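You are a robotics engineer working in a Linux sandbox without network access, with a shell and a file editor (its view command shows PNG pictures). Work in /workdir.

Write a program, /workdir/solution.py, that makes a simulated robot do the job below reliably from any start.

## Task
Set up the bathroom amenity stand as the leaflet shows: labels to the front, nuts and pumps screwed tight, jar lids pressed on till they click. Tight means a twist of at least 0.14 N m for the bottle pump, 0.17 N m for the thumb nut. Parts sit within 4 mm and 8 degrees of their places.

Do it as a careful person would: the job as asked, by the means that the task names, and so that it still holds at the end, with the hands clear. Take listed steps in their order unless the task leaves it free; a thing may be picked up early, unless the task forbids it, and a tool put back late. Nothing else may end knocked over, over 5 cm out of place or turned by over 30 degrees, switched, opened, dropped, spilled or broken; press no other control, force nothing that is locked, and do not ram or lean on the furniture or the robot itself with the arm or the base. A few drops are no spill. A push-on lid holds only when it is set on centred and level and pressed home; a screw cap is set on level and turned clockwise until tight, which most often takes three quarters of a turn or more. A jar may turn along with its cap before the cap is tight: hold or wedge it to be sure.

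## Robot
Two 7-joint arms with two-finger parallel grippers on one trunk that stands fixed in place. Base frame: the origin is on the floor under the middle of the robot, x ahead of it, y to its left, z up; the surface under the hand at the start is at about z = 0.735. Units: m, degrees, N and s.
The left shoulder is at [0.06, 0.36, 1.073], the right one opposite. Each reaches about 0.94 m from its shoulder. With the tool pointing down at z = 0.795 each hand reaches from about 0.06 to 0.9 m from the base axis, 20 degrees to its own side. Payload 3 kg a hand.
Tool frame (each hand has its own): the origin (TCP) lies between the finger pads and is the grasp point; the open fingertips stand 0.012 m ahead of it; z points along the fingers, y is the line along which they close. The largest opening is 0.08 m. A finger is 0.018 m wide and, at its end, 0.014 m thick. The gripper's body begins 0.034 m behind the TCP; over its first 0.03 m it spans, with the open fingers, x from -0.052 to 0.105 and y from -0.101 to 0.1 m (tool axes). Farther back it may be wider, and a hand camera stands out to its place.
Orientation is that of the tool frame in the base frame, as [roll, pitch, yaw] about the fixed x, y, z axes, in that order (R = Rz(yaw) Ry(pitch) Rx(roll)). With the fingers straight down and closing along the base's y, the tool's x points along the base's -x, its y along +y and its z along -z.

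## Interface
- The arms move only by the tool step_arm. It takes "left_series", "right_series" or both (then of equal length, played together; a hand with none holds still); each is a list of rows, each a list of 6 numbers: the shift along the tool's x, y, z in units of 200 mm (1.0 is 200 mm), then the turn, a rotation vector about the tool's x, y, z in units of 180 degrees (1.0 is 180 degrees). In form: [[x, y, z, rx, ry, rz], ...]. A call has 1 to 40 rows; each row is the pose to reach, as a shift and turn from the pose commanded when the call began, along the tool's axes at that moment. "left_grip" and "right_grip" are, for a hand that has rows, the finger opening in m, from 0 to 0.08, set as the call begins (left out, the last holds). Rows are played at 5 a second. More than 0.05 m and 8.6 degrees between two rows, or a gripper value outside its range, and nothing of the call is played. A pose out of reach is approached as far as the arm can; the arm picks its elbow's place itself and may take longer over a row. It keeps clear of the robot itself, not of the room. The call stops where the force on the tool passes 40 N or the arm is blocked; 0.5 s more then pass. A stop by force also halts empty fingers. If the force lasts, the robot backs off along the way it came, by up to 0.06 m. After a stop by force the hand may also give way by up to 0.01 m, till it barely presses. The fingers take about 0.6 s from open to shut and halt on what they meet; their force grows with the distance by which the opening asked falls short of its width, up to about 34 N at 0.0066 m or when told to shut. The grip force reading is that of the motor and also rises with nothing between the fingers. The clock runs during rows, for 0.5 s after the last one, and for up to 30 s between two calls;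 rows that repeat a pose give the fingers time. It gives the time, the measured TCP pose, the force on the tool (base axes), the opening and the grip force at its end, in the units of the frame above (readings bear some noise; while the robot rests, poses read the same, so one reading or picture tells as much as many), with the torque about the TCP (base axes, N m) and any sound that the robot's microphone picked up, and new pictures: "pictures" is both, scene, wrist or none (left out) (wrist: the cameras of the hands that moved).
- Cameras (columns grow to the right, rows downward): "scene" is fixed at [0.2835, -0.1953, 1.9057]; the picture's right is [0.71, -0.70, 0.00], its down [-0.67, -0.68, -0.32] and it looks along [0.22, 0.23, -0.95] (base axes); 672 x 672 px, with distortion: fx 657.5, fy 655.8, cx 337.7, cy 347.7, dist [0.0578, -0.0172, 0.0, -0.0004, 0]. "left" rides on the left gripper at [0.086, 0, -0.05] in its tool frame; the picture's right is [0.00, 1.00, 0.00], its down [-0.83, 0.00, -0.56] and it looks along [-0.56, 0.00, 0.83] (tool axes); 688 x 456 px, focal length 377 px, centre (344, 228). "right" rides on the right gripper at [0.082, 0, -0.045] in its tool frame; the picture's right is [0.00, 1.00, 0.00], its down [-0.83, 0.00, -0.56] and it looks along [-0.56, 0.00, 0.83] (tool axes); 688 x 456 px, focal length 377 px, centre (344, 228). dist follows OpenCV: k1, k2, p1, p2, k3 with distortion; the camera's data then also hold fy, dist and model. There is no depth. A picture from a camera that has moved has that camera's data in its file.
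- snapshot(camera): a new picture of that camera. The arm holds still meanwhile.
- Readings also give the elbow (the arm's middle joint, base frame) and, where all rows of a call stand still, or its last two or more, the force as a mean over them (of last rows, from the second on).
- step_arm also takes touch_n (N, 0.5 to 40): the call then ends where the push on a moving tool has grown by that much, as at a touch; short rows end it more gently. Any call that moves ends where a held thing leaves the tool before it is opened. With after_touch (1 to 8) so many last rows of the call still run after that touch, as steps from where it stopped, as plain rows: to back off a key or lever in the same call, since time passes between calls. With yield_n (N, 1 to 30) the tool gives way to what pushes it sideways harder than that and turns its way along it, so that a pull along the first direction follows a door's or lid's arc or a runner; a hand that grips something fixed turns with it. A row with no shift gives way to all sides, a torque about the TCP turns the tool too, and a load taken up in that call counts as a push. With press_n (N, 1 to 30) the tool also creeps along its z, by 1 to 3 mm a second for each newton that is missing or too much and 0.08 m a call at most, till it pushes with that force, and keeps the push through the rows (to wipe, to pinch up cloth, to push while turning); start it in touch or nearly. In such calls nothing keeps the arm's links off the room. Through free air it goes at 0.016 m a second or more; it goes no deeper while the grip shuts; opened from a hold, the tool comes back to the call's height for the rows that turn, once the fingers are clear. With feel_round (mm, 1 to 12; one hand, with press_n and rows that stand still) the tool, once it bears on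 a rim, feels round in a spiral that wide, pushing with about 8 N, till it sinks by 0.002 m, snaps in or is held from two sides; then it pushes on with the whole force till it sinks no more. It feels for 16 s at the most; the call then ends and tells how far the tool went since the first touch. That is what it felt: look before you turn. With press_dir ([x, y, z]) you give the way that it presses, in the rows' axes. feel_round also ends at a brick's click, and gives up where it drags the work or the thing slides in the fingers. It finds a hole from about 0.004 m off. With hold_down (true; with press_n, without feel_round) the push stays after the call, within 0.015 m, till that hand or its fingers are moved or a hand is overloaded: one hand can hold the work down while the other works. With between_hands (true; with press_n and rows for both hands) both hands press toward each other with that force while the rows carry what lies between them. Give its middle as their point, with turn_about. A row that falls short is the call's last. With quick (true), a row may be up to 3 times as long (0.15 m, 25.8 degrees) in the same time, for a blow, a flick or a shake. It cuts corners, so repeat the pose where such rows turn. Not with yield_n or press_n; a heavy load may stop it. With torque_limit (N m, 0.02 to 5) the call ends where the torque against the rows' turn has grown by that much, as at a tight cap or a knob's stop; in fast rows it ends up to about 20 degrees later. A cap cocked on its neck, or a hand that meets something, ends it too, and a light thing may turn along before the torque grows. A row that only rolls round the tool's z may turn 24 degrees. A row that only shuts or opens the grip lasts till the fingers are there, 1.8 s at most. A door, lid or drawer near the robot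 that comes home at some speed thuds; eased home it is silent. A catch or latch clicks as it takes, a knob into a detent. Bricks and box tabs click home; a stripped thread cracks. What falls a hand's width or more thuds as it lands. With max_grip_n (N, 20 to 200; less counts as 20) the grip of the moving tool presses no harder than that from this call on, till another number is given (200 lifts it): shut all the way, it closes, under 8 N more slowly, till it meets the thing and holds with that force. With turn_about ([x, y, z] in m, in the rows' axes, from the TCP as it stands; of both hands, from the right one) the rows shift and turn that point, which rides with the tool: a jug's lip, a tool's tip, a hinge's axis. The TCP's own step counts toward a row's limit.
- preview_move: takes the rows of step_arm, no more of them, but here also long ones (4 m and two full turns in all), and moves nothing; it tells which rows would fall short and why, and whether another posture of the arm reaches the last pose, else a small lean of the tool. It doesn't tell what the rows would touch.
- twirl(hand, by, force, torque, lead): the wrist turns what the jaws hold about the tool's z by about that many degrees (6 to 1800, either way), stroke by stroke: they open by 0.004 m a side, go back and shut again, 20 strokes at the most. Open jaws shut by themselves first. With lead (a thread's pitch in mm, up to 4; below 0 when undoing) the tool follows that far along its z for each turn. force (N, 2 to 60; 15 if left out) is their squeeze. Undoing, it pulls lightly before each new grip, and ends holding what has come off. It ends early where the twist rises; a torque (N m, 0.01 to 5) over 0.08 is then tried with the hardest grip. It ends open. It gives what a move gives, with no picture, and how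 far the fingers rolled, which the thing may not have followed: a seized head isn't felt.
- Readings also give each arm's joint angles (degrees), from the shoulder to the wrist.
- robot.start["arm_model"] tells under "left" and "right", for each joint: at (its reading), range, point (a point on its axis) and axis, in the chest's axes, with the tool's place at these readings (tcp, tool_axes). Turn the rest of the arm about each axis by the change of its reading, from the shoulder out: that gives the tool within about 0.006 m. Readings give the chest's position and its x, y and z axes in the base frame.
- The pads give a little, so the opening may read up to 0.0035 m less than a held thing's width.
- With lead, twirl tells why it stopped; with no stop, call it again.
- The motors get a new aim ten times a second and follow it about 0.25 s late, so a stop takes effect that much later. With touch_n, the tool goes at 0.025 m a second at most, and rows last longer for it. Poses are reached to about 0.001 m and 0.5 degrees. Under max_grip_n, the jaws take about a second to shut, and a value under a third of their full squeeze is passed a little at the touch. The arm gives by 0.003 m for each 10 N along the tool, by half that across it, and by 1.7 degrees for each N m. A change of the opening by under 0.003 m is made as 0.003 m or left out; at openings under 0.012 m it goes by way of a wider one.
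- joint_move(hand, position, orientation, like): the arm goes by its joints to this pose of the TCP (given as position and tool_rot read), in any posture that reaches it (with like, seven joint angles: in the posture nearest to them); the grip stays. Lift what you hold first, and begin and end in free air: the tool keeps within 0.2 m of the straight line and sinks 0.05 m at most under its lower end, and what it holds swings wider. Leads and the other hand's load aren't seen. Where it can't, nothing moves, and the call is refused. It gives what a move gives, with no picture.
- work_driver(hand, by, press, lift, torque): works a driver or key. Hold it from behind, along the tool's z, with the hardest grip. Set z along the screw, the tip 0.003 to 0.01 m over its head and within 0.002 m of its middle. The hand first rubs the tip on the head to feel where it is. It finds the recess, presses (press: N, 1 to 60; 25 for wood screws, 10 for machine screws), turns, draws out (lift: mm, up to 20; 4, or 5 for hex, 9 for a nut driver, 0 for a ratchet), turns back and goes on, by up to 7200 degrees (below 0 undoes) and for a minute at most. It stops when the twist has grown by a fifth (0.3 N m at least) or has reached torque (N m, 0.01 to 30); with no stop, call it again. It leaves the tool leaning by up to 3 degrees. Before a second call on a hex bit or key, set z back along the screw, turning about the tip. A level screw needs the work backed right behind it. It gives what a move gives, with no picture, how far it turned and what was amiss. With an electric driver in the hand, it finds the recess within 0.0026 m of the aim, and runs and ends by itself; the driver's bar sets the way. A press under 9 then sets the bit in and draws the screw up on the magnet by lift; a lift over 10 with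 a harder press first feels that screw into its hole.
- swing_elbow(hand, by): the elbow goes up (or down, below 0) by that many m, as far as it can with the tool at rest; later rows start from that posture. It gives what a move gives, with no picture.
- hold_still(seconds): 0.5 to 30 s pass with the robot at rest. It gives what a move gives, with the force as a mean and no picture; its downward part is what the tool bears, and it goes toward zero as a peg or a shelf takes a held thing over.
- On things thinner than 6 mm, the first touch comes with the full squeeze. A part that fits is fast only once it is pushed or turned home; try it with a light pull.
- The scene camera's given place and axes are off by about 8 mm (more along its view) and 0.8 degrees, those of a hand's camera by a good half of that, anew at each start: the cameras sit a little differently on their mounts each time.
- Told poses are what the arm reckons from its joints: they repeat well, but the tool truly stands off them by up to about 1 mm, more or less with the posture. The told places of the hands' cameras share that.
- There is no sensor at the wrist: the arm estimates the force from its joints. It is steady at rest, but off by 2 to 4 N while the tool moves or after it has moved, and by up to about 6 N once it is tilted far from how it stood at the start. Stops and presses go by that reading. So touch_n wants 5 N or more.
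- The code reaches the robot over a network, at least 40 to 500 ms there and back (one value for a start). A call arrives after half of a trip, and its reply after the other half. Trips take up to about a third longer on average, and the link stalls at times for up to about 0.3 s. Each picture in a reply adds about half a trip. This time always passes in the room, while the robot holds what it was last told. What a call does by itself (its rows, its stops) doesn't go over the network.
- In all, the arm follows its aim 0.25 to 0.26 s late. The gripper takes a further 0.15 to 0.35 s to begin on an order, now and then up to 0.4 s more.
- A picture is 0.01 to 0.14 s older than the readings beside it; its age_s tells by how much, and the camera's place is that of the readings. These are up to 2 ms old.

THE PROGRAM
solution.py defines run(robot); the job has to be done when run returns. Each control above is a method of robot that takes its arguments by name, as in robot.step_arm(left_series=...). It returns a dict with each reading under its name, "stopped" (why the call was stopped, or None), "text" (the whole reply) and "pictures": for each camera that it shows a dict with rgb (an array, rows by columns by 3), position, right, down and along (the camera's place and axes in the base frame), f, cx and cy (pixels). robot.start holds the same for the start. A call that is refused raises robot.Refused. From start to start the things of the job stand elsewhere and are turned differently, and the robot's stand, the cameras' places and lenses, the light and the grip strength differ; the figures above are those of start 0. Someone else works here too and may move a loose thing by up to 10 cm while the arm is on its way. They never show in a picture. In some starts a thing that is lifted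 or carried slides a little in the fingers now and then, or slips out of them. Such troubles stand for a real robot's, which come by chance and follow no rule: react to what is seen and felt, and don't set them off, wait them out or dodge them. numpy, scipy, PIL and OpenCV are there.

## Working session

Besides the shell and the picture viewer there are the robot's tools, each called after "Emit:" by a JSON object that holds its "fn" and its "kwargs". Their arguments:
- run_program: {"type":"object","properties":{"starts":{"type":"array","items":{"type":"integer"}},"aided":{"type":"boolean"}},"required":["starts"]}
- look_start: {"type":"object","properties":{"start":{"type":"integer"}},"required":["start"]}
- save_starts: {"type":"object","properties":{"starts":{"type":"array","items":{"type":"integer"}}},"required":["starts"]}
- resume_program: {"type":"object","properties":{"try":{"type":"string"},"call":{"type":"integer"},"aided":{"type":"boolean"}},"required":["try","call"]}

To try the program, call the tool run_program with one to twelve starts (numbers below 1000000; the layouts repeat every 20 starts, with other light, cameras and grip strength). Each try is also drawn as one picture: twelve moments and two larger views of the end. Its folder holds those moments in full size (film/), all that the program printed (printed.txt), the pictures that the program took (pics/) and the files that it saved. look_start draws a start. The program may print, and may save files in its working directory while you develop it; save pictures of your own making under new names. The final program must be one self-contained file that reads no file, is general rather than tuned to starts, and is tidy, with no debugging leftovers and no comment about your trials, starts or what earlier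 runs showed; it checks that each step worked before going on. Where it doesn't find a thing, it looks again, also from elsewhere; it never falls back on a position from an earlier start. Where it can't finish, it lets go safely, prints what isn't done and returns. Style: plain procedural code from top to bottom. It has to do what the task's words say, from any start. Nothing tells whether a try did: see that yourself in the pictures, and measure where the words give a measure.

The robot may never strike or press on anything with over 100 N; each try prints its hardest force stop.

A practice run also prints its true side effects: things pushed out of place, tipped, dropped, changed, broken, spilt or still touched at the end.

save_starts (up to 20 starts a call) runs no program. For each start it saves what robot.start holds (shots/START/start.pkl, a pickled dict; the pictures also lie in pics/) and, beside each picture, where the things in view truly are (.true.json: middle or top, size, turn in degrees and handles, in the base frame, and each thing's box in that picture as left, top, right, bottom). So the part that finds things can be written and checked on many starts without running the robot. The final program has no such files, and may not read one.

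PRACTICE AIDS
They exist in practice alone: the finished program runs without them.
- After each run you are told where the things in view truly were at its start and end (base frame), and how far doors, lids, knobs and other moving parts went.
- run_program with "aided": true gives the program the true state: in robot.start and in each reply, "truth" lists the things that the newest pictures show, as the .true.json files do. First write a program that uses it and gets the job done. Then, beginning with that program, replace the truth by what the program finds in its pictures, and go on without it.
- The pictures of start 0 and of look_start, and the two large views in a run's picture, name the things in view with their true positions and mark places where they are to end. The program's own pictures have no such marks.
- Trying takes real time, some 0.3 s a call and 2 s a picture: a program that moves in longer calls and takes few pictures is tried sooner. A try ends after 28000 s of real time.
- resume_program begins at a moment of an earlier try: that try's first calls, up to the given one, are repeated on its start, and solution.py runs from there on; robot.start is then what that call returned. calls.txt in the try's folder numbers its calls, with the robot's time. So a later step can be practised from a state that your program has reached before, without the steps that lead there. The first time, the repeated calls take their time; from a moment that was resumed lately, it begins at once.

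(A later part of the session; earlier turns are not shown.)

Emit:
{"fn": "run_program", "kwargs": {"starts": [168,179,164,171,172,160,169], "aided": true}}

```text
start 168: the program ran to its end; ended at 5357 s after 2255 calls; force stops 0; side effects: bath dish is still touched; bath dish was dropped, not set down; bath glass1 was dropped, not set down; bath shampoo was dropped, not set down; bath glass0 was dropped, not set down; bath nut0 was dropped, not set down; picture: runs/015_start168/film.png
truly, at the start (base frame, m): tooth mug middle [0.768, -0.382, 0.783], turned -90.0 degrees; tooth mug middle [0.761, -0.547, 0.783], turned 110.0 degrees; cotton bud jar middle [0.664, -0.368, 0.77], turned 106.0 degrees; cotton pad jar middle [0.68, -0.472, 0.77], turned 130.0 degrees; soap dish middle [0.48, 0.075, 0.752], turned -62.0 degrees; small sign middle [0.67, -0.525, 0.781], turned 0.0 degrees; shampoo bottle middle [0.651, 0.261, 0.795], turned -176.0 degrees; shower gel bottle middle [0.682, 0.196, 0.795], turned -90.0 degrees; body lotion bottle middle [0.768, 0.361, 0.757], turned -180.0 degrees; locking bar middle [0.79, -0.12, 0.76], turned -90.0 degrees; soap bar middle [0.496, -0.54, 0.754], turned -166.0 degrees; bottle pump middle [0.775, 0.265, 0.807], turned -90.0 degrees; bottle pump middle [0.775, 0.203, 0.807], turned -90.0 degrees; bottle pump middle [0.775, 0.141, 0.807], turned -90.0 degrees; thumb nut middle [0.58, 0.28, 0.752], turned -90.0 degrees; thumb nut middle [0.592, 0.211, 0.752], turned 59.0 degrees
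truly, at the end (base frame, m): tooth mug middle [0.592, 0.028, 0.791], turned -115.0 degrees; tooth mug middle [0.592, -0.043, 0.791], turned -93.0 degrees; cotton bud jar middle [0.592, -0.108, 0.778], turned 161.0 degrees; cotton pad jar middle [0.592, -0.17, 0.778], turned 160.0 degrees; soap dish middle [0.592, -0.253, 0.803], turned 90.0 degrees; small sign middle [0.683, -0.258, 0.789], turned -90.0 degrees; shampoo bottle middle [0.683, -0.013, 0.803], turned -90.0 degrees; shower gel bottle middle [0.683, -0.079, 0.803], turned -90.0 degrees; body lotion bottle middle [0.683, -0.143, 0.803], turned -91.0 degrees; locking bar middle [0.637, -0.063, 0.768], turned -91.0 degrees; soap bar middle [0.495, -0.54, 0.753], turned -167.0 degrees; bottle pump middle [0.678, -0.014, 0.835], turned -96.0 degrees; bottle pump middle [0.688, -0.079, 0.832], turned 83.0 degrees; bottle pump middle [0.68, -0.139, 0.833], turned -151.0 degrees; thumb nut middle [0.683, 0.037, 0.855], turned -142.0 degrees; thumb nut middle [0.683, -0.193, 0.855], turned 66.0 degrees
gave up locking bar the locking bar can't be brought into its place (the right hand didn't arrive: dropped for a test)
gave up body lotion pump the body lotion pump can't be brought into its place (the fingers met something)
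gave up blue jar's lid the blue jar's lid can't be brought into its place (it isn't to be seen)
562, in go
    stopped = follow(hand, way[0], width)
  File "solution.py", line 2272, in follow
    return _follow(hand, path, width, picture, **options)
  File "solution.py", line 452, in follow
    stopped = play(hand, steps[:count], width, **options)
  File "solution.py", line 436, in play
    log_call(hand, steps, width, options)  # DEV
    ~~~~~~~~^^^^^^^^^^^^^^^^^^^^^^^^^^^^^
  File "solution.py", line 2201, in log_call
    raise TimeoutError("dev time limit")
TimeoutError: dev time limit

start 179: the program ran to its end; ended at 5007 s after 2041 calls; force stops 0; side effects: bath glass1 is still touched; picture: runs/015_start179/film.png
truly, at the start (base frame, m): tooth mug middle [0.812, -0.241, 0.783], turned 1.0 degrees; tooth mug middle [0.803, -0.349, 0.783], turned -54.0 degrees; cotton bud jar middle [0.672, -0.275, 0.77], turned -90.0 degrees; cotton pad jar middle [0.672, -0.353, 0.77], turned -90.0 degrees; soap dish middle [0.498, 0.233, 0.753], turned 65.0 degrees; small sign middle [0.67, -0.425, 0.781], turned 0.0 degrees; shampoo bottle middle [0.655, 0.437, 0.791], turned 140.0 degrees; shower gel bottle middle [0.641, 0.329, 0.795], turned 161.0 degrees; body lotion bottle middle [0.618, 0.226, 0.795], turned 6.0 degrees; locking bar middle [0.79, -0.02, 0.76], turned -90.0 degrees; soap bar middle [0.578, -0.429, 0.757], turned 27.0 degrees; bottle pump middle [0.775, 0.365, 0.807], turned -90.0 degrees; bottle pump middle [0.775, 0.303, 0.807], turned -90.0 degrees; bottle pump middle [0.775, 0.241, 0.807], turned -90.0 degrees; thumb nut middle [0.58, 0.38, 0.752], turned -90.0 degrees; thumb nut middle [0.58, 0.325, 0.752],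 turned -90.0 degrees
truly, at the end (base frame, m): tooth mug middle [0.593, 0.058, 0.829], turned 43.0 degrees; cotton bud jar middle [0.466, 0.02, 0.761], turned 61.0 degrees; cotton pad jar middle [0.432, 0.1, 0.761], turned 10.0 degrees; soap dish middle [0.496, 0.233, 0.753], turned 66.0 degrees; shampoo bottle middle [0.684, 0.086, 0.803], turned -91.0 degrees; shower gel bottle middle [0.684, 0.021, 0.803], turned -92.0 degrees; body lotion bottle middle [0.684, -0.044, 0.803], turned -92.0 degrees; locking bar middle [0.601, 0.004, 0.768], turned -110.0 degrees; soap bar middle [0.579, -0.429, 0.757], turned 27.0 degrees; bottle pump middle [0.68, 0.089, 0.833], turned -127.0 degrees; bottle pump middle [0.689, 0.021, 0.832], turned 82.0 degrees; bottle pump middle [0.689, -0.044, 0.832], turned 90.0 degrees; thumb nut middle [0.684, 0.136, 0.855], turned 165.0 degrees; jar lid middle [0.594, -0.008, 0.781], turned 138.0 degrees; jar lid middle [0.593, -0.07, 0.781], turned 90.0 degrees; amenity stand base middle [0.638, -0.021, 0.797], turned -90.0 degrees
gave up locking bar the locking bar can't be brought into its place (the fingers didn't find it)
gave up blue jar the blue jar can't be brought into its place (it doesn't go into its seat)
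gave up pink jar the pink jar can't be brought into its place (it doesn't go into its seat)
gave up blue jar the blue jar can't be brought into its place (the blue jar has left its place)

    stopped = follow(hand, way[1], picture=picture)
  File "solution.py", line 2272, in follow
    return _follow(hand, path, width, picture, **options)
  File "solution.py", line 452, in follow
    stopped = play(hand, steps[:count], width, **options)
  File "solution.py", line 436, in play
    log_call(hand, steps, width, options)  # DEV
    ~~~~~~~~^^^^^^^^^^^^^^^^^^^^^^^^^^^^^
  File "solution.py", line 2201, in log_call
    raise TimeoutError("dev time limit")
TimeoutError: dev time limit

start 164: the program ran to its end; ended at 5011 s after 2209 calls; force stops 0; side effects: bath glass1 is still touched; bath bar was dropped, not set down; bath nut0 was dropped, not set down; bath nut1 was dropped, not set down; bath lotion was dropped, not set down; bath buds was dropped, not set down; picture: runs/015_start164/film.png
truly, at the start (base frame, m): tooth mug middle [0.768, -0.29, 0.783], turned 106.0 degrees; tooth mug middle [0.712, -0.403, 0.783], turned -110.0 degrees; cotton bud jar middle [0.622, -0.275, 0.77], turned -90.0 degrees; cotton pad jar middle [0.629, -0.341, 0.77], turned 100.0 degrees; soap dish middle [0.53, 0.245, 0.756], turned -90.0 degrees; small sign middle [0.62, -0.425, 0.781], turned 0.0 degrees; shampoo bottle middle [0.655, 0.404, 0.795], turned 91.0 degrees; shower gel bottle middle [0.627, 0.323, 0.795], turned -64.0 degrees; body lotion bottle middle [0.599, 0.228, 0.795], turned 91.0 degrees; locking bar middle [0.74, -0.02, 0.76], turned -90.0 degrees; soap bar middle [0.521, -0.462, 0.755], turned 114.0 degrees; bottle pump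 middle [0.725, 0.365, 0.807], turned -90.0 degrees; bottle pump middle [0.725, 0.303, 0.807], turned -90.0 degrees; bottle pump middle [0.725, 0.241, 0.807], turned -90.0 degrees; thumb nut middle [0.541, 0.391, 0.752], turned -56.0 degrees; thumb nut middle [0.53, 0.325, 0.752], turned -90.0 degrees
truly, at the end (base frame, m): tooth mug middle [0.543, 0.058, 0.811], turned -89.0 degrees; cotton bud jar middle [0.382, 0.023, 0.761], turned 98.0 degrees; cotton pad jar middle [0.417, 0.142, 0.761], turned -67.0 degrees; soap dish middle [0.53, 0.245, 0.756], turned -90.0 degrees; small sign middle [0.629, -0.158, 0.789], turned 90.0 degrees; shampoo bottle middle [0.632, 0.088, 0.803], turned -90.0 degrees; shower gel bottle middle [0.633, 0.021, 0.803], turned -90.0 degrees; body lotion bottle middle [0.632, -0.043, 0.803], turned -91.0 degrees; locking bar middle [0.538, 0.008, 0.768], turned -90.0 degrees; soap bar middle [0.521, -0.464, 0.754], turned 111.0 degrees; bottle pump middle [0.628, 0.091, 0.833], turned -127.0 degrees; bottle pump middle [0.638, 0.021, 0.832], turned 90.0 degrees; thumb nut middle [0.632, 0.137, 0.855], turned -157.0 degrees; jar lid middle [0.417, -0.098, 0.744], turned 50.0 degrees; jar lid middle [0.346, 0.102, 0.744], turned 61.0 degrees; amenity stand base middle [0.586, -0.02, 0.797], turned -90.0 degrees
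gave up locking bar the locking bar can't be brought into its place (the right hand didn't arrive: dropped for a test)
gave up blue jar the blue jar can't be brought into its place (it doesn't go into its seat)
gave up pink jar the pink jar can't be brought into its place (it doesn't go into its seat)
gave up blue jar the blue jar can't be brought into its place (the blue jar has left its place)
gave up blue jar the blue jar can't be brought into its place (the blue jar has left its place)
gave up blue jar the blue jar can't be brought into its place (the blue jar has left its place)
gave up blue jar the blue jar can't be brought into its place (the blue jar has left its place)
gave up blue jar the blue jar can't be brought into its place (the blue jar has left its place)
gave up blue jar's lid the blue jar's lid can't be brought into its place (the blue jar has left its place)
gave up pink jar the pink jar can't be brought into its place (the pink jar has left its place)
gave up pink jar the pink jar can't be brought into its place (the pink jar has left its place)
gave up pink jar the pink jar can't be brought into its place (the pink jar has left its place)
gave up pink jar the pink jar can't be brought into its place (the pink jar has left its place)
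gave up pink jar the pink jar can't be brought into its place (the pink jar has left its place)
gave up pink jar's lid the pink jar's lid can't be brought into its place (the pink jar has left its place)
gave up pink jar the pink jar can't be brought into its place (the pink jar has left its place)
_pose(hand), goal, step, 3) + [goal] * 2, **options)
  File "solution.py", line 2272, in follow
    return _follow(hand, path, width, picture, **options)
  File "solution.py", line 452, in follow
    stopped = play(hand, steps[:count], width, **options)
  File "solution.py", line 436, in play
    log_call(hand, steps, width, options)  # DEV
    ~~~~~~~~^^^^^^^^^^^^^^^^^^^^^^^^^^^^^
  File "solution.py", line 2201, in log_call
    raise TimeoutError("dev time limit")
TimeoutError: dev time limit

start 171: the program ran to its end; ended at 4861 s after 1814 calls; force stops 0; side effects: bath shampoo was dropped, not set down; bath nut1 was dropped, not set down; bath bar was dropped, not set down; bath nut0 was dropped, not set down; picture: runs/015_start171/film.png
truly, at the start (base frame, m): tooth mug middle [0.707, -0.437, 0.783], turned -6.0 degrees; tooth mug middle [0.687, -0.672, 0.762], turned 162.0 degrees; cotton bud jar middle [0.622, -0.425, 0.77], turned -90.0 degrees; cotton pad jar middle [0.622, -0.503, 0.77], turned -90.0 degrees; soap dish middle [0.434, 0.082, 0.752], turned -163.0 degrees; small sign middle [0.62, -0.575, 0.781], turned 0.0 degrees; shampoo bottle middle [0.622, 0.25, 0.795], turned 25.0 degrees; shower gel bottle middle [0.657, 0.147, 0.795], turned -19.0 degrees; body lotion bottle middle [0.602, 0.061, 0.795], turned 148.0 degrees; locking bar middle [0.74, -0.17, 0.76], turned -90.0 degrees; soap bar middle [0.495,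 -0.616, 0.754], turned -77.0 degrees; bottle pump middle [0.725, 0.215, 0.807], turned -90.0 degrees; bottle pump middle [0.725, 0.153, 0.807], turned -90.0 degrees; bottle pump middle [0.725, 0.091, 0.807], turned -90.0 degrees; thumb nut middle [0.53, 0.23, 0.752], turned -90.0 degrees; thumb nut middle [0.53, 0.175, 0.752], turned -90.0 degrees
truly, at the end (base frame, m): tooth mug middle [0.54, -0.021, 0.791], turned 168.0 degrees; tooth mug middle [0.542, -0.091, 0.791], turned 33.0 degrees; cotton bud jar middle [0.541, -0.157, 0.778], turned -169.0 degrees; cotton pad jar middle [0.541, -0.219, 0.778], turned -177.0 degrees; soap dish middle [0.541, -0.301, 0.764], turned 90.0 degrees; small sign middle [0.631, -0.308, 0.789], turned 91.0 degrees; shampoo bottle middle [0.632, -0.063, 0.803], turned -92.0 degrees; shower gel bottle middle [0.631, -0.127, 0.803], turned -90.0 degrees; body lotion bottle middle [0.632, -0.193, 0.803], turned -90.0 degrees; locking bar middle [0.49, -0.029, 0.76], turned -92.0 degrees; soap bar middle [0.54, -0.302, 0.773], turned 91.0 degrees; bottle pump middle [0.627, -0.06, 0.833], turned -123.0 degrees; bottle pump middle [0.655, -0.043, 0.817], turned -106.0 degrees; bottle pump middle [0.629, -0.189, 0.833], turned -146.0 degrees; thumb nut middle [0.632, -0.013, 0.855], turned -114.0 degrees; thumb nut middle [0.631, -0.243, 0.855], turned 21.0 degrees
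gave up locking bar the locking bar can't be brought into its place (it isn't to be seen)
gave up shampoo pump the shampoo pump can't be brought into its place (it isn't to be seen)
gave up shower gel pump the shower gel pump can't be brought into its place (the fingers didn't find it)
The stand is set up.

start 172: the program ran to its end; ended at 4495 s after 1865 calls; force stops 0; side effects: bath glass1 was dropped, not set down; bath bar was dropped, not set down; bath nut0 was dropped, not set down; bath glass0 was dropped, not set down; picture: runs/015_start172/film.png
truly, at the start (base frame, m): tooth mug middle [0.743, -0.211, 0.783], turned 22.0 degrees; tooth mug middle [0.808, -0.312, 0.783], turned 92.0 degrees; cotton bud jar middle [0.672, -0.225, 0.77], turned -90.0 degrees; cotton pad jar middle [0.672, -0.303, 0.77], turned -90.0 degrees; soap dish middle [0.499, 0.24, 0.753], turned -92.0 degrees; small sign middle [0.67, -0.375, 0.781], turned 0.0 degrees; shampoo bottle middle [0.644, 0.266, 0.795], turned -162.0 degrees; shower gel bottle middle [0.651, 0.36, 0.795], turned 1.0 degrees; body lotion bottle middle [0.712, 0.262, 0.795], turned -96.0 degrees; locking bar middle [0.79, 0.03, 0.76], turned -90.0 degrees; soap bar middle [0.527, -0.389, 0.757], turned -3.0 degrees; bottle pump middle [0.775, 0.415, 0.807], turned -90.0 degrees; bottle pump middle [0.775, 0.353, 0.807], turned -90.0 degrees; bottle pump middle [0.775, 0.291, 0.807], turned -90.0 degrees; thumb nut middle [0.58, 0.43, 0.752], turned -90.0 degrees; thumb nut middle [0.58, 0.375, 0.752], turned -90.0 degrees
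truly, at the end (base frame, m): tooth mug middle [0.592, 0.178, 0.791], turned -89.0 degrees; tooth mug middle [0.592, 0.108, 0.791], turned 40.0 degrees; cotton bud jar middle [0.591, 0.043, 0.778], turned 47.0 degrees; cotton pad jar middle [0.591, -0.021, 0.778], turned -104.0 degrees; soap dish middle [0.432, 0.062, 0.747], turned -89.0 degrees; small sign middle [0.682, -0.108, 0.789], turned 90.0 degrees; shampoo bottle middle [0.682, 0.137, 0.803], turned -90.0 degrees; shower gel bottle middle [0.682, 0.072, 0.803], turned -91.0 degrees; body lotion bottle middle [0.681, 0.007, 0.803], turned -91.0 degrees; locking bar middle [0.682, 0.072, 0.837], turned -90.0 degrees; soap bar middle [0.466, -0.098, 0.748], turned 90.0 degrees; bottle pump middle [0.687, 0.137, 0.832], turned 81.0 degrees; bottle pump middle [0.68, 0.076, 0.833], turned -158.0 degrees; bottle pump middle [0.686, 0.007, 0.832], turned 89.0 degrees; thumb nut middle [0.682, 0.187, 0.855], turned 165.0 degrees; thumb nut middle [0.681, -0.043, 0.855], turned 104.0 degrees
gave up blue jar's lid the blue jar's lid can't be brought into its place (it isn't to be seen)
gave up soap dish the soap dish can't be brought into its place (it doesn't go into its seat)
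gave up soap the soap can't be brought into its place (it doesn't go into its seat)
The stand is set up.

start 160: the program ran to its end; ended at 5353 s after 2258 calls; force stops 0; side effects: bath glass1 is still touched; picture: runs/015_start160/film.png
truly, at the start (base frame, m): tooth mug middle [0.724, -0.26, 0.783], turned 33.0 degrees; tooth mug middle [0.731, -0.362, 0.783], turned -169.0 degrees; cotton bud jar middle [0.622, -0.275, 0.77], turned -90.0 degrees; cotton pad jar middle [0.622, -0.353, 0.77], turned -90.0 degrees; soap dish middle [0.429, 0.22, 0.752], turned 155.0 degrees; small sign middle [0.62, -0.425, 0.781], turned 0.0 degrees; shampoo bottle middle [0.771, 0.441, 0.79], turned 147.0 degrees; shower gel bottle middle [0.592, 0.34, 0.795], turned -126.0 degrees; body lotion bottle middle [0.578, 0.245, 0.795], turned -76.0 degrees; locking bar middle [0.74, -0.02, 0.76], turned -90.0 degrees; soap bar middle [0.52, -0.466, 0.753], turned -8.0 degrees; bottle pump middle [0.725, 0.365, 0.807], turned -90.0 degrees; bottle pump middle [0.725, 0.303, 0.807], turned -90.0 degrees; bottle pump middle [0.725, 0.241, 0.807], turned -90.0 degrees; thumb nut middle [0.53, 0.38, 0.752], turned -90.0 degrees; thumb nut middle [0.53, 0.325, 0.752], turned -90.0 degrees
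truly, at the end (base frame, m): tooth mug middle [0.726, -0.261, 0.783], turned 32.0 degrees; tooth mug middle [0.544, 0.057, 0.811], turned -76.0 degrees; cotton bud jar middle [0.38, 0.02, 0.761], turned -129.0 degrees; cotton pad jar middle [0.305, 0.019, 0.761], turned 130.0 degrees; soap dish middle [0.428, 0.22, 0.752], turned 155.0 degrees; small sign middle [0.613, -0.228, 0.758], turned 94.0 degrees; shampoo bottle middle [0.633, 0.087, 0.803], turned -91.0 degrees; shower gel bottle middle [0.633, 0.021, 0.803], turned -92.0 degrees; body lotion bottle middle [0.633, -0.044, 0.803], turned -90.0 degrees; locking bar middle [0.539, 0.005, 0.768], turned -88.0 degrees; soap bar middle [0.52, -0.469, 0.753], turned -6.0 degrees; bottle pump middle [0.638, 0.088, 0.832], turned 102.0 degrees; bottle pump middle [0.638, 0.021, 0.832], turned 81.0 degrees; bottle pump middle [0.652, 0.047, 0.815], turned -108.0 degrees; thumb nut middle [0.633, 0.137, 0.855], turned 89.0 degrees; thumb nut middle [0.633, -0.093, 0.855], turned -128.0 degrees
gave up locking bar the locking bar can't be brought into its place (the right hand didn't arrive: dropped for a test)
gave up body lotion pump the body lotion pump can't be brought into its place (the fingers didn't find it)
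gave up sign the sign can't be brought into its place (the fingers didn't find it)
gave up blue jar the blue jar can't be brought into its place (it doesn't go into its seat)
gave up pink jar the pink jar can't be brought into its place (it doesn't go into its seat)
gave up blue jar the blue jar can't be brought into its place (the blue jar has left its place)
gave up blue jar the blue jar can't be brought into its place (the blue jar has left its place)
gave up blue jar the blue jar can't be brought into its place (the blue jar has left its place)
gave up blue jar the blue jar can't be brought into its place (the blue jar has left its place)
gave up blue jar the blue jar can't be brought into its place (the blue jar has left its place)
gave up blue jar's lid the blue jar's lid can't be brought into its place (the blue jar has left its place)
gave up blue jar the blue jar can't be brought into its place (the blue jar has left its place)
_pose(hand), goal, step, 3) + [goal] * 2, **options)
  File "solution.py", line 2272, in follow
    return _follow(hand, path, width, picture, **options)
  File "solution.py", line 452, in follow
    stopped = play(hand, steps[:count], width, **options)
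  File "solution.py", line 436, in play
    log_call(hand, steps, width, options)  # DEV
    ~~~~~~~~^^^^^^^^^^^^^^^^^^^^^^^^^^^^^
  File "solution.py", line 2201, in log_call
    raise TimeoutError("dev time limit")
TimeoutError: dev time limit

start 169: the program ran to its end; ended at 5190 s after 1964 calls; force stops 1, the hardest at 40 N; side effects: bath dish is still touched; bath glass0 was dropped, not set down; bath shampoo was dropped, not set down; bath bar was dropped, not set down; bath glass1 was dropped, not set down; bath buds was dropped, not set down; picture: runs/015_start169/film.png
truly, at the start (base frame, m): tooth mug middle [0.763, -0.355, 0.783], turned 98.0 degrees; tooth mug middle [0.711, -0.504, 0.783], turned -86.0 degrees; cotton bud jar middle [0.614, -0.371, 0.77], turned 90.0 degrees; cotton pad jar middle [0.622, -0.453, 0.77], turned -90.0 degrees; soap dish middle [0.462, 0.135, 0.756], turned 82.0 degrees; small sign middle [0.62, -0.525, 0.781], turned 0.0 degrees; shampoo bottle middle [0.601, 0.303, 0.795], turned -133.0 degrees; shower gel bottle middle [0.632, 0.196, 0.795], turned -90.0 degrees; body lotion bottle middle [0.568, 0.165, 0.795], turned 76.0 degrees; locking bar middle [0.74, -0.12, 0.76], turned -90.0 degrees; soap bar middle [0.469, -0.524, 0.757], turned 150.0 degrees; bottle pump middle [0.725, 0.265, 0.807], turned -90.0 degrees; bottle pump middle [0.725, 0.203, 0.807], turned -90.0 degrees; bottle pump middle [0.725, 0.141, 0.807], turned -90.0 degrees; thumb nut middle [0.53, 0.28, 0.752], turned -90.0 degrees; thumb nut middle [0.53, 0.225, 0.752], turned -90.0 degrees
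truly, at the end (base frame, m): tooth mug middle [0.54, 0.025, 0.791], turned 173.0 degrees; tooth mug middle [0.583, -0.162, 0.791], turned -142.0 degrees; cotton bud jar middle [0.529, -0.11, 0.778], turned 150.0 degrees; cotton pad jar middle [0.525, -0.172, 0.778], turned 112.0 degrees; soap dish middle [0.468, -0.114, 0.857], turned 3.0 degrees; small sign middle [0.605, -0.265, 0.789], turned 86.0 degrees; shampoo bottle middle [0.625, -0.022, 0.803], turned -94.0 degrees; shower gel bottle middle [0.621, -0.086, 0.803], turned -95.0 degrees; body lotion bottle middle [0.683, -0.149, 0.782], turned -87.0 degrees; locking bar middle [0.472, -0.015, 0.748], turned -96.0 degrees; soap bar middle [0.469, -0.524, 0.757], turned 150.0 degrees; bottle pump middle [0.62, -0.021, 0.833], turned -94.0 degrees; bottle pump middle [0.622, -0.081, 0.833], turned 173.0 degrees; bottle pump middle [0.71, -0.148, 0.773], turned 94.0 degrees; thumb nut middle [0.629, 0.028, 0.855], turned -133.0 degrees; thumb nut middle [0.614, -0.201, 0.855], turned 90.0 degrees
gave up locking bar the locking bar can't be brought into its place (it isn't to be seen)
gave up right mug the right mug can't be brought into its place (no grip has room)
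562, in go
    stopped = follow(hand, way[0], width)
  File "solution.py", line 2272, in follow
    return _follow(hand, path, width, picture, **options)
  File "solution.py", line 452, in follow
    stopped = play(hand, steps[:count], width, **options)
  File "solution.py", line 436, in play
    log_call(hand, steps, width, options)  # DEV
    ~~~~~~~~^^^^^^^^^^^^^^^^^^^^^^^^^^^^^
  File "solution.py", line 2201, in log_call
    raise TimeoutError("dev time limit")
TimeoutError: dev time limit
```

```bash
cd /workdir/runs; ls -d 015*; for s in 168 179 164 171 172 160 169; do echo "=== $s"; grep -E "^(=====|DROP|TROUBLE|GAVE|drag|plan|lost)" 015_start$s/log.txt | awk '/^=====/{printf "\n%s: ", substr($0,7); next} /^plan/{ if (match($0,/(left|right) (final|relay) [0-9.]+/)) printf "[%s] ", substr($0,RSTART,RLENGTH); next} /^DROP/{printf "DROP "; next} /^drag/{printf "DRAG "; next} /^lost/{next} /^GAVE/{printf "GAVEUP "; next} /dropped for a test/{next} /^TROUBLE/{s=$0; sub(/ True$/,"",s); printf "!%s; ", substr(s,length(s)-22)}' | sed 's/left /l/g; s/right /r/g; s/\(\.[0-9]\)[0-9]*/\1/g' | grep -E "DROP|!" | cut -c1-330; done
```

```text
015_start160
015_start164
015_start168
015_start169
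015_start171
015_start172
015_start179
=== 168
shampoo bottle 237.7: [lfinal 0.0] DROP [lrelay 6.5] !e fingers met something; [lrelay 8.0] [lfinal 0.0] 
shower gel bottle 445.1: [lfinal 0.0] DROP [lrelay 11.1] [lrelay 7.5] [lfinal 0.0] 
locking bar 857.4: [rfinal 0.4] DROP DRAG DRAG DRAG DRAG DRAG DRAG DRAG DRAG GAVEUP 
lthumb nut 1243.9: [lfinal 0.0] DROP [lfinal 0.0] !e fingers met something; [rfinal 0.0] !e fingers met something; [rfinal 0.0] 
shampoo pump 1492.4: [lfinal 0.9] DROP 
body lotion pump 1606.2: [lfinal 1.7] DROP !ump it isn't to be seen; [rrelay 12.0] !e fingers met something; [rrelay 18.7] !e fingers met something; [rrelay 25.0] !e fingers met something; [rrelay 30.4] [rfinal 6.0] GAVEUP 
sign 2169.8: [rfinal 1.1] DROP !ign it isn't to be seen; !ign it isn't to be seen; [rfinal 5.2] 
blue jar 2616.8: [rfinal 0.0] DROP [rrelay 6.0] [lfinal 0.2] 
pink jar 2776.8: [rfinal 0.1] DROP [rfinal 1.7] 
blue jar's lid 2873.3: [rfinal 1.0] DROP !lid it isn't to be seen; !lid it isn't to be seen; !lid it isn't to be seen; !lid it isn't to be seen; GAVEUP 
rmug 3405.8: [rfinal 0.1] DROP [rfinal 0.6] !oesn't go into its seat; [lfinal 0.2] !oesn't go into its seat; [lfinal 0.7] !oesn't go into its seat; [lfinal 1.0] !oesn't go into its seat; [rfinal 1.2] !oesn't go into its seat; [lfinal 1.4] !oesn't go into its seat; [lfinal 1.6] !oesn't go into its seat; [rfinal 1.4] 
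lmug 4233.6: [rfinal 0.2] DROP [lfinal 4.2] 
soap dish 4357.4: [rfinal 0.7] DROP [rfinal 4.7] !oesn't go into its seat; [rfinal 1.7] !ish it has slid too far; [rfinal 3.5] !oesn't go into its seat; [rfinal 3.6] !oesn't go into its seat; [rfinal 5.2] !oesn't go into its seat; [rfinal 5.8] !oesn't go into its seat; [rfinal 6.7] !oesn't go into its seat; [rfinal 6.8] 
=== 179
shampoo bottle 236.5: [lfinal 0.5] DROP [lrelay 11.3] [rfinal 5.2] 
body lotion bottle 514.7: [lfinal 0.0] DROP [lrelay 5.8] [lfinal 0.0] 
locking bar 683.6: [lfinal 0.4] DROP DRAG DRAG DRAG DRAG DRAG DRAG [rrelay 15.9] ! fingers didn't find it; [lrelay 22.8] ! fingers didn't find it; GAVEUP 
rthumb nut 1232.1: [lfinal 0.0] DROP [lfinal 2.3] 
shampoo pump 1364.2: [lfinal 0.9] DROP [lrelay 8.8] [lfinal 5.2] 
body lotion pump 1624.5: [lfinal 0.9] DROP [lrelay 8.9] [lrelay 10.0] [lfinal 1.0] 
sign 1941.8: [rfinal 0.8] DROP [lfinal 6.3] ! sign it has been moved; [lfinal 6.3] 
blue jar 2109.3: [rfinal 0.0] DROP [lfinal 0.1] !oesn't go into its seat; [lfinal 0.8] !oesn't go into its seat; [rfinal 0.9] !oesn't go into its seat; [rfinal 1.3] !oesn't go into its seat; [lfinal 1.3] !oesn't go into its seat; [lfinal 1.4] !oesn't go into its seat; [rfinal 1.5] !oesn't go into its seat; [lfinal 1.6] !oesn't g
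pink jar 3235.3: [rfinal 0.5] DROP [rfinal 0.5] !oesn't go into its seat; [lfinal 0.5] !oesn't go into its seat; [lfinal 0.8] !oesn't go into its seat; [rfinal 0.9] !oesn't go into its seat; [lfinal 1.1] !oesn't go into its seat; [lfinal 1.3] !oesn't go into its seat; [lfinal 1.4] !oesn't go into its seat; [lfinal 1.5] !oesn't g
blue jar's lid 4303.3: [rfinal 1.6] ! jar has lits place; 
pink jar's lid 4456.0: [rfinal 1.8] DROP [rrelay 9.8] [lfinal 1.0] 
rmug 4640.4: [rfinal 0.0] !oesn't go into its seat; [lfinal 0.3] !oesn't go into its seat; [lfinal 0.4] !oesn't go into its seat; [rfinal 0.5] 
=== 164
shampoo bottle 240.9: [lfinal 0.0] DROP [lrelay 9.0] [rfinal 5.4] 
shower gel bottle 450.3: [lfinal 0.0] DROP [lrelay 11.9] [lrelay 7.3] [rfinal 0.0] 
body lotion bottle 765.2: [lfinal 0.0] DROP [lfinal 0.0] 
locking bar 859.5: [lfinal 0.4] !e fingers met something; [rfinal 1.4] DROP DRAG DRAG DRAG DRAG DRAG DRAG DRAG GAVEUP 
lthumb nut 1280.6: [lfinal 0.2] DROP [lrelay 10.6] [lrelay 15.0] [lrelay 11.0] [lfinal 0.0] 
rthumb nut 1501.0: [lfinal 0.3] DROP [lrelay 3.4] !e fingers met something; [rfinal 3.5] 
shampoo pump 1619.2: [lfinal 0.9] DROP [lrelay 20.9] [rrelay 18.8] [lfinal 5.0] 
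body lotion pump 1966.2: [lfinal 0.9] DROP [rfinal 1.2] 
sign 2093.5: [rfinal 0.7] DROP [rrelay 21.1] ! fingers didn't find it; [rrelay 12.4] [rfinal 6.4] 
blue jar 2314.5: [rfinal 0.0] DROP [rfinal 0.4] !oesn't go into its seat; [lfinal 0.2] !oesn't go into its seat; [lfinal 0.4] !oesn't go into its seat; [lfinal 1.4] !oesn't go into its seat; [rfinal 1.6] !oesn't go into its seat; [rfinal 1.6] !oesn't go into its seat; [lfinal 1.6] !oesn't go into its seat; [rfinal 1.7] !oesn't g
pink jar 3303.9: [rfinal 0.2] DROP [rfinal 0.9] !oesn't go into its seat; [lfinal 0.7] !oesn't go into its seat; [lfinal 1.0] !oesn't go into its seat; [lfinal 1.1] !oesn't go into its seat; [rfinal 1.1] !oesn't go into its seat; [lfinal 1.5] !oesn't go into its seat; [rfinal 1.5] !oesn't go into its seat; [rfinal 1.8] !oesn't g
blue jar's lid 4311.6: [rfinal 1.6] DROP [rfinal 2.3] ! jar has lits place; 
blue jar's lid 4400.1: [lfinal 1.9] ! jar has lits place; 
blue jar's lid 4461.1: [lfinal 1.2] ! jar has lits place; 
blue jar's lid 4517.1: [lfinal 2.3] ! jar has lits place; 
blue jar's lid 4569.8: [lfinal 2.4] ! jar has lits place; 
pink jar's lid 4642.4: [rfinal 1.5] ! jar has lits place; 
pink jar's lid 4699.9: [rfinal 1.8] ! jar has lits place; 
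pink jar's lid 4754.8: [lfinal 2.2] ! jar has lits place; 
pink jar's lid 4813.9: [lfinal 2.3] ! jar has lits place; 
pink jar's lid 4869.1: [lfinal 2.5] ! jar has lits place; 
pink jar's lid 4919.1: [rfinal 3.3] ! jar has lits place; GAVEUP 
=== 171
shampoo bottle 253.4: [lfinal 0.0] DROP [lfinal 0.0] 
shower gel bottle 374.4: [lfinal 0.0] DROP [rrelay 7.2] [lrelay 7.6] [lfinal 0.1] 
body lotion bottle 583.5: [rfinal 0.0] DROP [rrelay 7.2] [lfinal 0.9] 
locking bar 749.4: [rfinal 0.6] DROP !bar it isn't to be seen; !bar it isn't to be seen; !bar it isn't to be seen; GAVEUP 
lthumb nut 1177.6: [lfinal 0.2] DROP [rrelay 4.8] [rfinal 0.4] 
rthumb nut 1318.8: [rfinal 0.0] DROP [rrelay 9.5] [rfinal 0.4] 
shampoo pump 1492.7: [lfinal 1.7] DROP !ump it isn't to be seen; !ump it isn't to be seen; [lrelay 10.5] [lfinal 5.0] GAVEUP 
shower gel pump 2121.0: [lfinal 1.1] DROP ! fingers didn't find it; ! fingers didn't find it; ! fingers didn't find it; ! fingers didn't find it; ! fingers didn't find it; ! fingers didn't find it; ! fingers didn't find it; ! fingers didn't find it; ! fingers didn't find it; ! fingers didn't find it; GAVEUP 
body lotion pump 2672.4: [lfinal 1.5] DROP [lrelay 21.6] !pump it can't be lifted; [rrelay 35.0] !pump it can't be lifted; [lrelay 27.0] !e fingers met something; [rrelay 32.1] ! fingers didn't find it; [rrelay 35.7] [rfinal 5.0] 
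sign 3301.8: [rfinal 0.7] DROP [rrelay 4.0] [rfinal 1.3] !oesn't go into its seat; [rfinal 2.6] 
blue jar 3604.3: [rfinal 0.0] DROP [rfinal 0.4] 
pink jar 3682.7: [rfinal 0.5] DROP [rfinal 1.4] 
blue jar's lid 3778.9: [rfinal 0.3] DROP [rfinal 1.0] 
soap dish 4225.3: [rfinal 1.2] DROP DRAG [rrelay 15.9] [lrelay 12.8] [lrelay 11.2] [rfinal 2.4] 
soap 4732.1: [rfinal 2.3] DROP [rfinal 2.4] 
=== 172
locking bar 389.1: [lfinal 0.4] DROP [lrelay 16.6] [rfinal 0.6] 
lthumb nut 540.7: [lfinal 0.1] DROP [lfinal 0.0] 
shower gel pump 757.8: [lfinal 0.9] DROP [lfinal 0.9] 
sign 921.7: [rfinal 0.7] DROP [rfinal 2.1] !ign it has slid too far; [rfinal 2.6] [rfinal 2.4] [rfinal 2.4] 
blue jar 1159.9: [rfinal 0.0] DROP [lfinal 0.1] 
blue jar's lid 1310.4: [lfinal 1.1] DROP !lid it isn't to be seen; !lid it isn't to be seen; !lid it isn't to be seen; !lid it isn't to be seen; GAVEUP 
pink jar's lid 1801.3: [rfinal 0.0] DROP [rfinal 0.1] 
rmug 1913.9: [rfinal 0.1] DROP [lfinal 5.2] 
lmug 2020.9: [rfinal 0.5] DROP [rrelay 5.5] [lfinal 0.0] 
soap dish 2200.0: [lfinal 2.3] DROP [rrelay 12.4] [rfinal 0.7] !e fingers met something; [rrelay 11.1] [lrelay 18.3] [lrelay 13.5] [rfinal 0.8] !oesn't go into its seat; [rfinal 2.5] !oesn't go into its seat; [lfinal 2.4] !oesn't go into its seat; [rfinal 4.2] !oesn't go into its seat; [rfinal 4.1] !oesn't go into its seat; GAVE
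soap 3330.4: [rfinal 2.4] DROP [rfinal 2.3] !oesn't go into its seat; [lfinal 2.1] !oesn't go into its seat; [lfinal 2.1] !oesn't go into its seat; [lfinal 3.8] !oesn't go into its seat; [rfinal 3.8] !oesn't go into its seat; [lfinal 3.9] !oesn't go into its seat; [lfinal 3.9] !oesn't go into its seat; [lfinal 4.1] !oesn't go in
=== 160
shower gel bottle 369.4: [lfinal 0.0] DROP [rrelay 6.3] [rfinal 0.0] 
locking bar 559.7: [rfinal 0.7] DROP DRAG DRAG DRAG DRAG DRAG DRAG DRAG DRAG GAVEUP 
lthumb nut 1043.6: [lfinal 0.3] !is now the measured one; [lfinal 0.0] ! fingers didn't find it; [lrelay 3.3] [lfinal 0.2] 
rthumb nut 1196.8: [lfinal 0.3] DROP [rrelay 9.6] [rrelay 10.4] [rfinal 0.2] 
body lotion pump 1568.5: [lfinal 0.9] DROP ! fingers didn't find it; ! fingers didn't find it; ! fingers didn't find it; ! fingers didn't find it; ! fingers didn't find it; ! fingers didn't find it; ! fingers didn't find it; ! fingers didn't find it; ! fingers didn't find it; ! fingers didn't find it; GAVEUP 
sign 2128.9: [rfinal 0.8] DROP ! fingers didn't find it; DRAG ! fingers didn't find it; ! fingers didn't find it; ! fingers didn't find it; ! fingers didn't find it; DRAG ! fingers didn't find it; DRAG DRAG GAVEUP 
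blue jar 2444.8: [rfinal 0.0] !oesn't go into its seat; [lfinal 0.4] !oesn't go into its seat; [lfinal 0.4] !oesn't go into its seat; [rfinal 0.9] !oesn't go into its seat; [rfinal 1.2] !oesn't go into its seat; [rfinal 1.1] !oesn't go into its seat; [lfinal 1.3] !oesn't go into its seat; [lfinal 1.4] !oesn't go into its seat; [
pink jar 3522.3: [rfinal 0.0] !oesn't go into its seat; [rfinal 0.3] !oesn't go into its seat; [lfinal 0.6] ! jar it can't be lifted; [lrelay 6.9] [rrelay 10.9] [lrelay 10.7] [lfinal 0.5] !oesn't go into its seat; [lfinal 1.0] !oesn't go into its seat; [lfinal 1.2] !oesn't go into its seat; [lfinal 1.3] !oesn't go into its seat;
blue jar's lid 4456.0: [rfinal 0.8] ! jar has lits place; 
blue jar's lid 4511.6: [rfinal 1.0] ! jar has lits place; 
blue jar's lid 4566.8: [lfinal 1.4] ! jar has lits place; 
blue jar's lid 4627.5: [lfinal 1.1] ! jar has lits place; 
blue jar's lid 4686.2: [lfinal 2.0] ! jar has lits place; 
blue jar's lid 4750.8: [lfinal 2.3] ! jar has lits place; GAVEUP 
pink jar's lid 4800.4: [rfinal 0.3] DROP [rfinal 0.6] 
rmug 4931.3: [rfinal 0.2] DROP [lfinal 1.1] !oesn't go into its seat; [lfinal 0.5] !oesn't go into its seat; [rfinal 0.5] !oesn't go into its seat; [lfinal 1.0] 
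=== 169
shampoo bottle 252.8: [lfinal 0.0] DROP [lrelay 8.8] [rfinal 0.0] 
body lotion bottle 573.2: [lfinal 0.0] DROP [lrelay 5.7] [lfinal 0.0] 
locking bar 749.5: [rfinal 0.7] DROP !bar it isn't to be seen; !bar it isn't to be seen; !bar it isn't to be seen; GAVEUP 
lthumb nut 1158.5: [lfinal 0.3] DROP [lrelay 10.5] [lrelay 15.0] [lrelay 19.5] [lrelay 15.1] [rrelay 13.2] [rfinal 0.5] 
shampoo pump 1670.0: [lfinal 0.9] DROP [lrelay 21.2] [rfinal 5.8] 
shower gel pump 1908.3: [lfinal 0.9] DROP [lfinal 3.9] 
sign 2262.4: [rfinal 0.8] DROP DRAG [rrelay 21.0] ! fingers didn't find it; [rrelay 24.5] ! fingers didn't find it; [rrelay 28.7] ! fingers didn't find it; [rrelay 30.9] [rfinal 10.1] 
blue jar 2641.9: [rfinal 0.0] DROP [rrelay 6.7] [lfinal 7.1] 
pink jar 2823.7: [rfinal 0.5] DROP [rfinal 3.4] 
pink jar's lid 3005.4: [rfinal 0.4] DROP [rfinal 6.0] 
rmug 3118.6: [rfinal 1.0] DROP [rrelay 12.9] ! fingers didn't find it; !ht mug no grip has room; !ht mug no grip has room; !ht mug no grip has room; !ht mug no grip has room; !ht mug no grip has room; !ht mug no grip has room; !ht mug no grip has room; !ht mug no grip has room; !ht mug no grip has room; GAVEUP 
lmug 3674.9: [rfinal 0.0] DROP [rfinal 0.0] 
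soap dish 3766.3: [rfinal 1.4] DROP [rfinal 2.9] !oesn't go into its seat; [rfinal 2.6] !oesn't go into its seat; [rfinal 3.9] !oesn't go into its seat; [rfinal 4.5] !oesn't go into its seat; [rfinal 5.2] !oesn't go into its seat; [rfinal 5.4] !oesn't go into its seat; [rfinal 7.4] !oesn't go into its seat; [rfinal 6.9] !oesn't 
```

```bash
cd /workdir; cat dev/t_see.py; cat dev/t_loc.py; cat dev/off.py; ls runs/015_start172 runs/015_start172/film; grep -n -A14 "^DROP blue jar's lid" runs/015_start172/log.txt | cut -c1-220
```

```text
"""t_see.py run name view[:size] ... : crops with the outline believed in the NEXT view's state"""
from t_det import *
def state(V,i):
    v=V[min(i+1,len(V)-1)]; S.things.clear(); S.things.update({n:dict(t) for n,t in v['things'].items()})
    w=V[i]
    if w['holds']: S.things[w['holds']]['pose']=S.inv(S.arms[w['hand']]['stand'])@w['tool']@S.inv(w['grip'])
if __name__=='__main__':
    ims=[]
    for spec in sys.argv[1:]:
        run,name,ids=spec.split(':'); V=load(S,run)
        for i in map(int,ids.split(',')): state(V,i); ims.append(crop(V[i],name,260))
    mont(ims,4)
"""t_loc.py run pattern [fell]: redo the logged locates with the present code"""
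from off import *
import re,time
S=code(*'abcdef'); L=[]; S.log=lambda *a:L.append(a)
run,pat=sys.argv[1:3]; V=load(S,run); G={p[0]:p for p in S.PARTS}
for line in open(f'/workdir/runs/{run}/log.txt'):
    m=re.match(r'located (.*?) (-?[\d.]+) (True|False) \d+ (.*) views \[(.*)\]',line)
    if not m or not re.search(pat,m[1]): continue
    n=m[1]; ids=list(map(int,m[5].split(','))); W=[V[i] for i in ids]
    S.things.clear(); S.things.update({k:dict(t,colour=G[k][2],goal=S.pose(*G[k][3]),fell=len(sys.argv)>3) for k,t in W[-1]['things'].items()})
    t=S.things[n]; t0=time.time(); L.clear()
    if t['pose'] is None: continue
    mark,p=S.search(n,W,S.around(S.middle_of(t['kind'],t['pose'])),[t['pose']]); sure=None
    if mark>.45: p,sure=S.turned_right(n,p,W)
    old=np.array(m[4].strip('[]').split(),float) if m[4]!='None' else None
    print(n,ids,'old',m[2],None if old is None else old.round(1),'new',round(mark,2),sure,None if p is None else S.as_step(p).round(1),[l[2:] for l in L if l[0]=='way up'] or [round(float(l[1])) for l in L if l[0]=='nozzle'] or '',f'{time.time()-t0:.1f}s',flush=True)
    for v in W: v.pop('rgb',0); v.pop('colours',0); v.pop('root',0)
import sys,pickle,cv2,json,glob,numpy as np,importlib.util,os
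os.chdir('/tmp')
sys.path[:0]=['/workdir/dev']
from mont import mont
def code(*parts):
    src=''.join(open(f).read() for p in parts for f in sorted(glob.glob(f'/workdir/src/{p}*.py')))+open('/workdir/src/z_dev.py').read()
    f=f'/tmp/sol{os.getpid()}.py'; open(f,'w').write(src); spec=importlib.util.spec_from_file_location('sol',f); m=importlib.util.module_from_spec(spec); spec.loader.exec_module(m); return m
def load(S,run):
    d=pickle.load(open(f'/workdir/runs/{run}/views.pkl','rb')); S.arms.clear(); S.arms.update(d['arms']); S.things.clear(); S.things.update(d['things'])
    return [Lazy(v) for v in d['views']]
class Lazy(dict):
    def __missing__(v,k):
        if k=='load': return (None,None)
        if k=='raw': return cv2.imdecode(v['png'],1)
        if k=='rgb':
            v['rgb']=cv2.GaussianBlur(v['raw'].astype(np.float32),(0,0),0.7); return v['rgb']
        raise KeyError(k)
NAMES={'tooth mug':'mug','cotton bud jar':'jar_b','cotton pad jar':'jar_p','soap dish':'dish','shampoo bottle':'bottle_o','shower gel bottle':'bottle_g','body lotion bottle':'bottle_p','thumb nut':'nut','soap bar':'soap','small sign':'sign','locking bar':'bar','bottle pump':'pump','jar lid':'lid'}
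MID=dict(mug=39,jar=26,dish=12,bottle=51,nut=8.5,soap=13,sign=37,bar=4,pump=-18,lid=8.75)
def truth(s):
    T={}
    for f in sorted(glob.glob(f'/workdir/shots/{s%20}/pics/*.true.json')):
        for o in json.load(open(f))['things']:
            if o['name'] in NAMES: T[(o['name'],tuple(o['centre']))]=o
    bar=[k[1] for k in T if k[0]=='locking bar']; pm=[k[1] for k in T if k[0]=='small sign']
    o0=np.r_[np.array(bar[0][:2])-[.155,0] if bar else np.array(pm[0][:2])-[.035,-.405],.735]
    L=[(NAMES[k[0]],(np.array(k[1])-o0)*1e3+([5,0,0] if 'pump' in k[0] else 0),o['yaw']+90,o['tilt']) for k,o in T.items() if k[0]!='jar lid']
    return L+[('lid',np.array([-60,y,17.75]),0,0) for y in(-245,-320)]
runs/015_start172:
calls.txt
film
film.png
log.txt
pics
post.txt
printed.txt
solution.py
state_00.pkl
state_01.pkl
state_02.pkl
state_03.pkl
state_04.pkl
state_05.pkl
state_06.pkl
state_07.pkl
state_08.pkl
state_09.pkl
state_10.pkl
state_11.pkl
state_12.pkl
state_13.pkl
state_14.pkl
state_15.pkl
state_16.pkl
state_17.pkl
views.pkl

runs/015_start172/film:
00_0s.png
01_75s.png
02_189s.png
03_482s.png
04_825s.png
05_1138s.png
06_1555s.png
07_2135s.png
08_2777s.png
09_3429s.png
10_4005s.png
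11_4495s.png
846:DROP blue jar's lid [-51.5  -64.79 121.76   0.42   0.3  109.55]
847-  c496 l t1350.5 n2 wNone  [-51.3 -65.  140.8] [-0.01  0.   -1.  ] W 57.0 F [-0.8, -2.1, 0.8] q [45, 33, -9, 102, 7, 46, -23] model 46 -19  
848-  c497 l t1352.0 n1 w0  [-51.3 -64.9 140.8] [-0.01  0.   -1.  ] W 0.0 F [-0.8, -2.1, 0.8] q [45, 33, -9, 102, 7, 46, -23] model 46 -19  
849-TROUBLE blue jar's lid the left hand didn't arrive: dropped for a test True
850-  c498 l t1353.3 n3 wNone  [-51.3 -65.  140.8] [-0.01  0.   -1.  ] W 0.0 F [-0.8, -2.1, 0.8] q [45, 33, -9, 102, 7, 46, -23] model 46 -19  
851-lost blue jar's lid
852-  c499 l t1356.8 n14 wNone {'touch_n': 20} [-51.5 -64.8 201. ] [-0.01  0.   -1.  ] W 0.0 F [-1.8, -0.7, -0.6] q [45, 28, -10, 101, 6, 52, -22] model 52 -19  
853-  c500 l t1359.1 n8 w80  [-100.6  -64.4  170.6] [ 0. -0. -1.] W 80.2 F [-1.2, -0.6, 0.4] q [57, 25, -19, 112, 11, 45, 33] model 44 40  
854-  e l [ 57.  25. -19. 112.  11.  45.  33.] -> [ 40.  24.   0. 112.  -0.  44.  40.] want [ 40.  25.   0. 112.   0.  45.  40.] 
855-  c501 l t1361.7 n2 wNone  [-101.2  -65.1  166. ] [ 0.01 -0.01 -1.  ] W 80.2 F [-0.8, -1.4, 1.8] q [39, 24, 0, 112, 0, 43, 40] model 43 40  
856-  c502 l t1364.9 n11 w80  [-59.1 -17.6 165.5] [-0.01  0.   -1.  ] W 80.2 F [-2.0, -0.6, 0.8] q [22, 26, 13, 110, -8, 45, -41] model 45 -46  
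857-  e l [ 22.  26.  13. 110.  -8.  45. -41.] -> [ 33.  25.   1. 110.  -0.  45. -46.] want [ 33.  26.   0. 110.   0.  45. -46.] 
858-  c503 l t1367.2 n2 wNone  [-59.5 -16.7 165.7] [-0.01  0.   -1.  ] W 80.2 F [-1.9, 0.8, 0.8] q [33, 25, 1, 111, -1, 45, -46] model 45 -46  
859-way up blue jar's lid [np.float64(0.41), np.float64(0.19)] [0.41 0.19]
860-  c504 l t1373.2 n13 w80  [ -2.1 -65.  167.1] [ 0.01 -0.   -1.  ] W 80.2 F [-1.4, -0.6, 0.8] q [19, 38, 19, 91, -15, 53, -137] model 52 -145  
```

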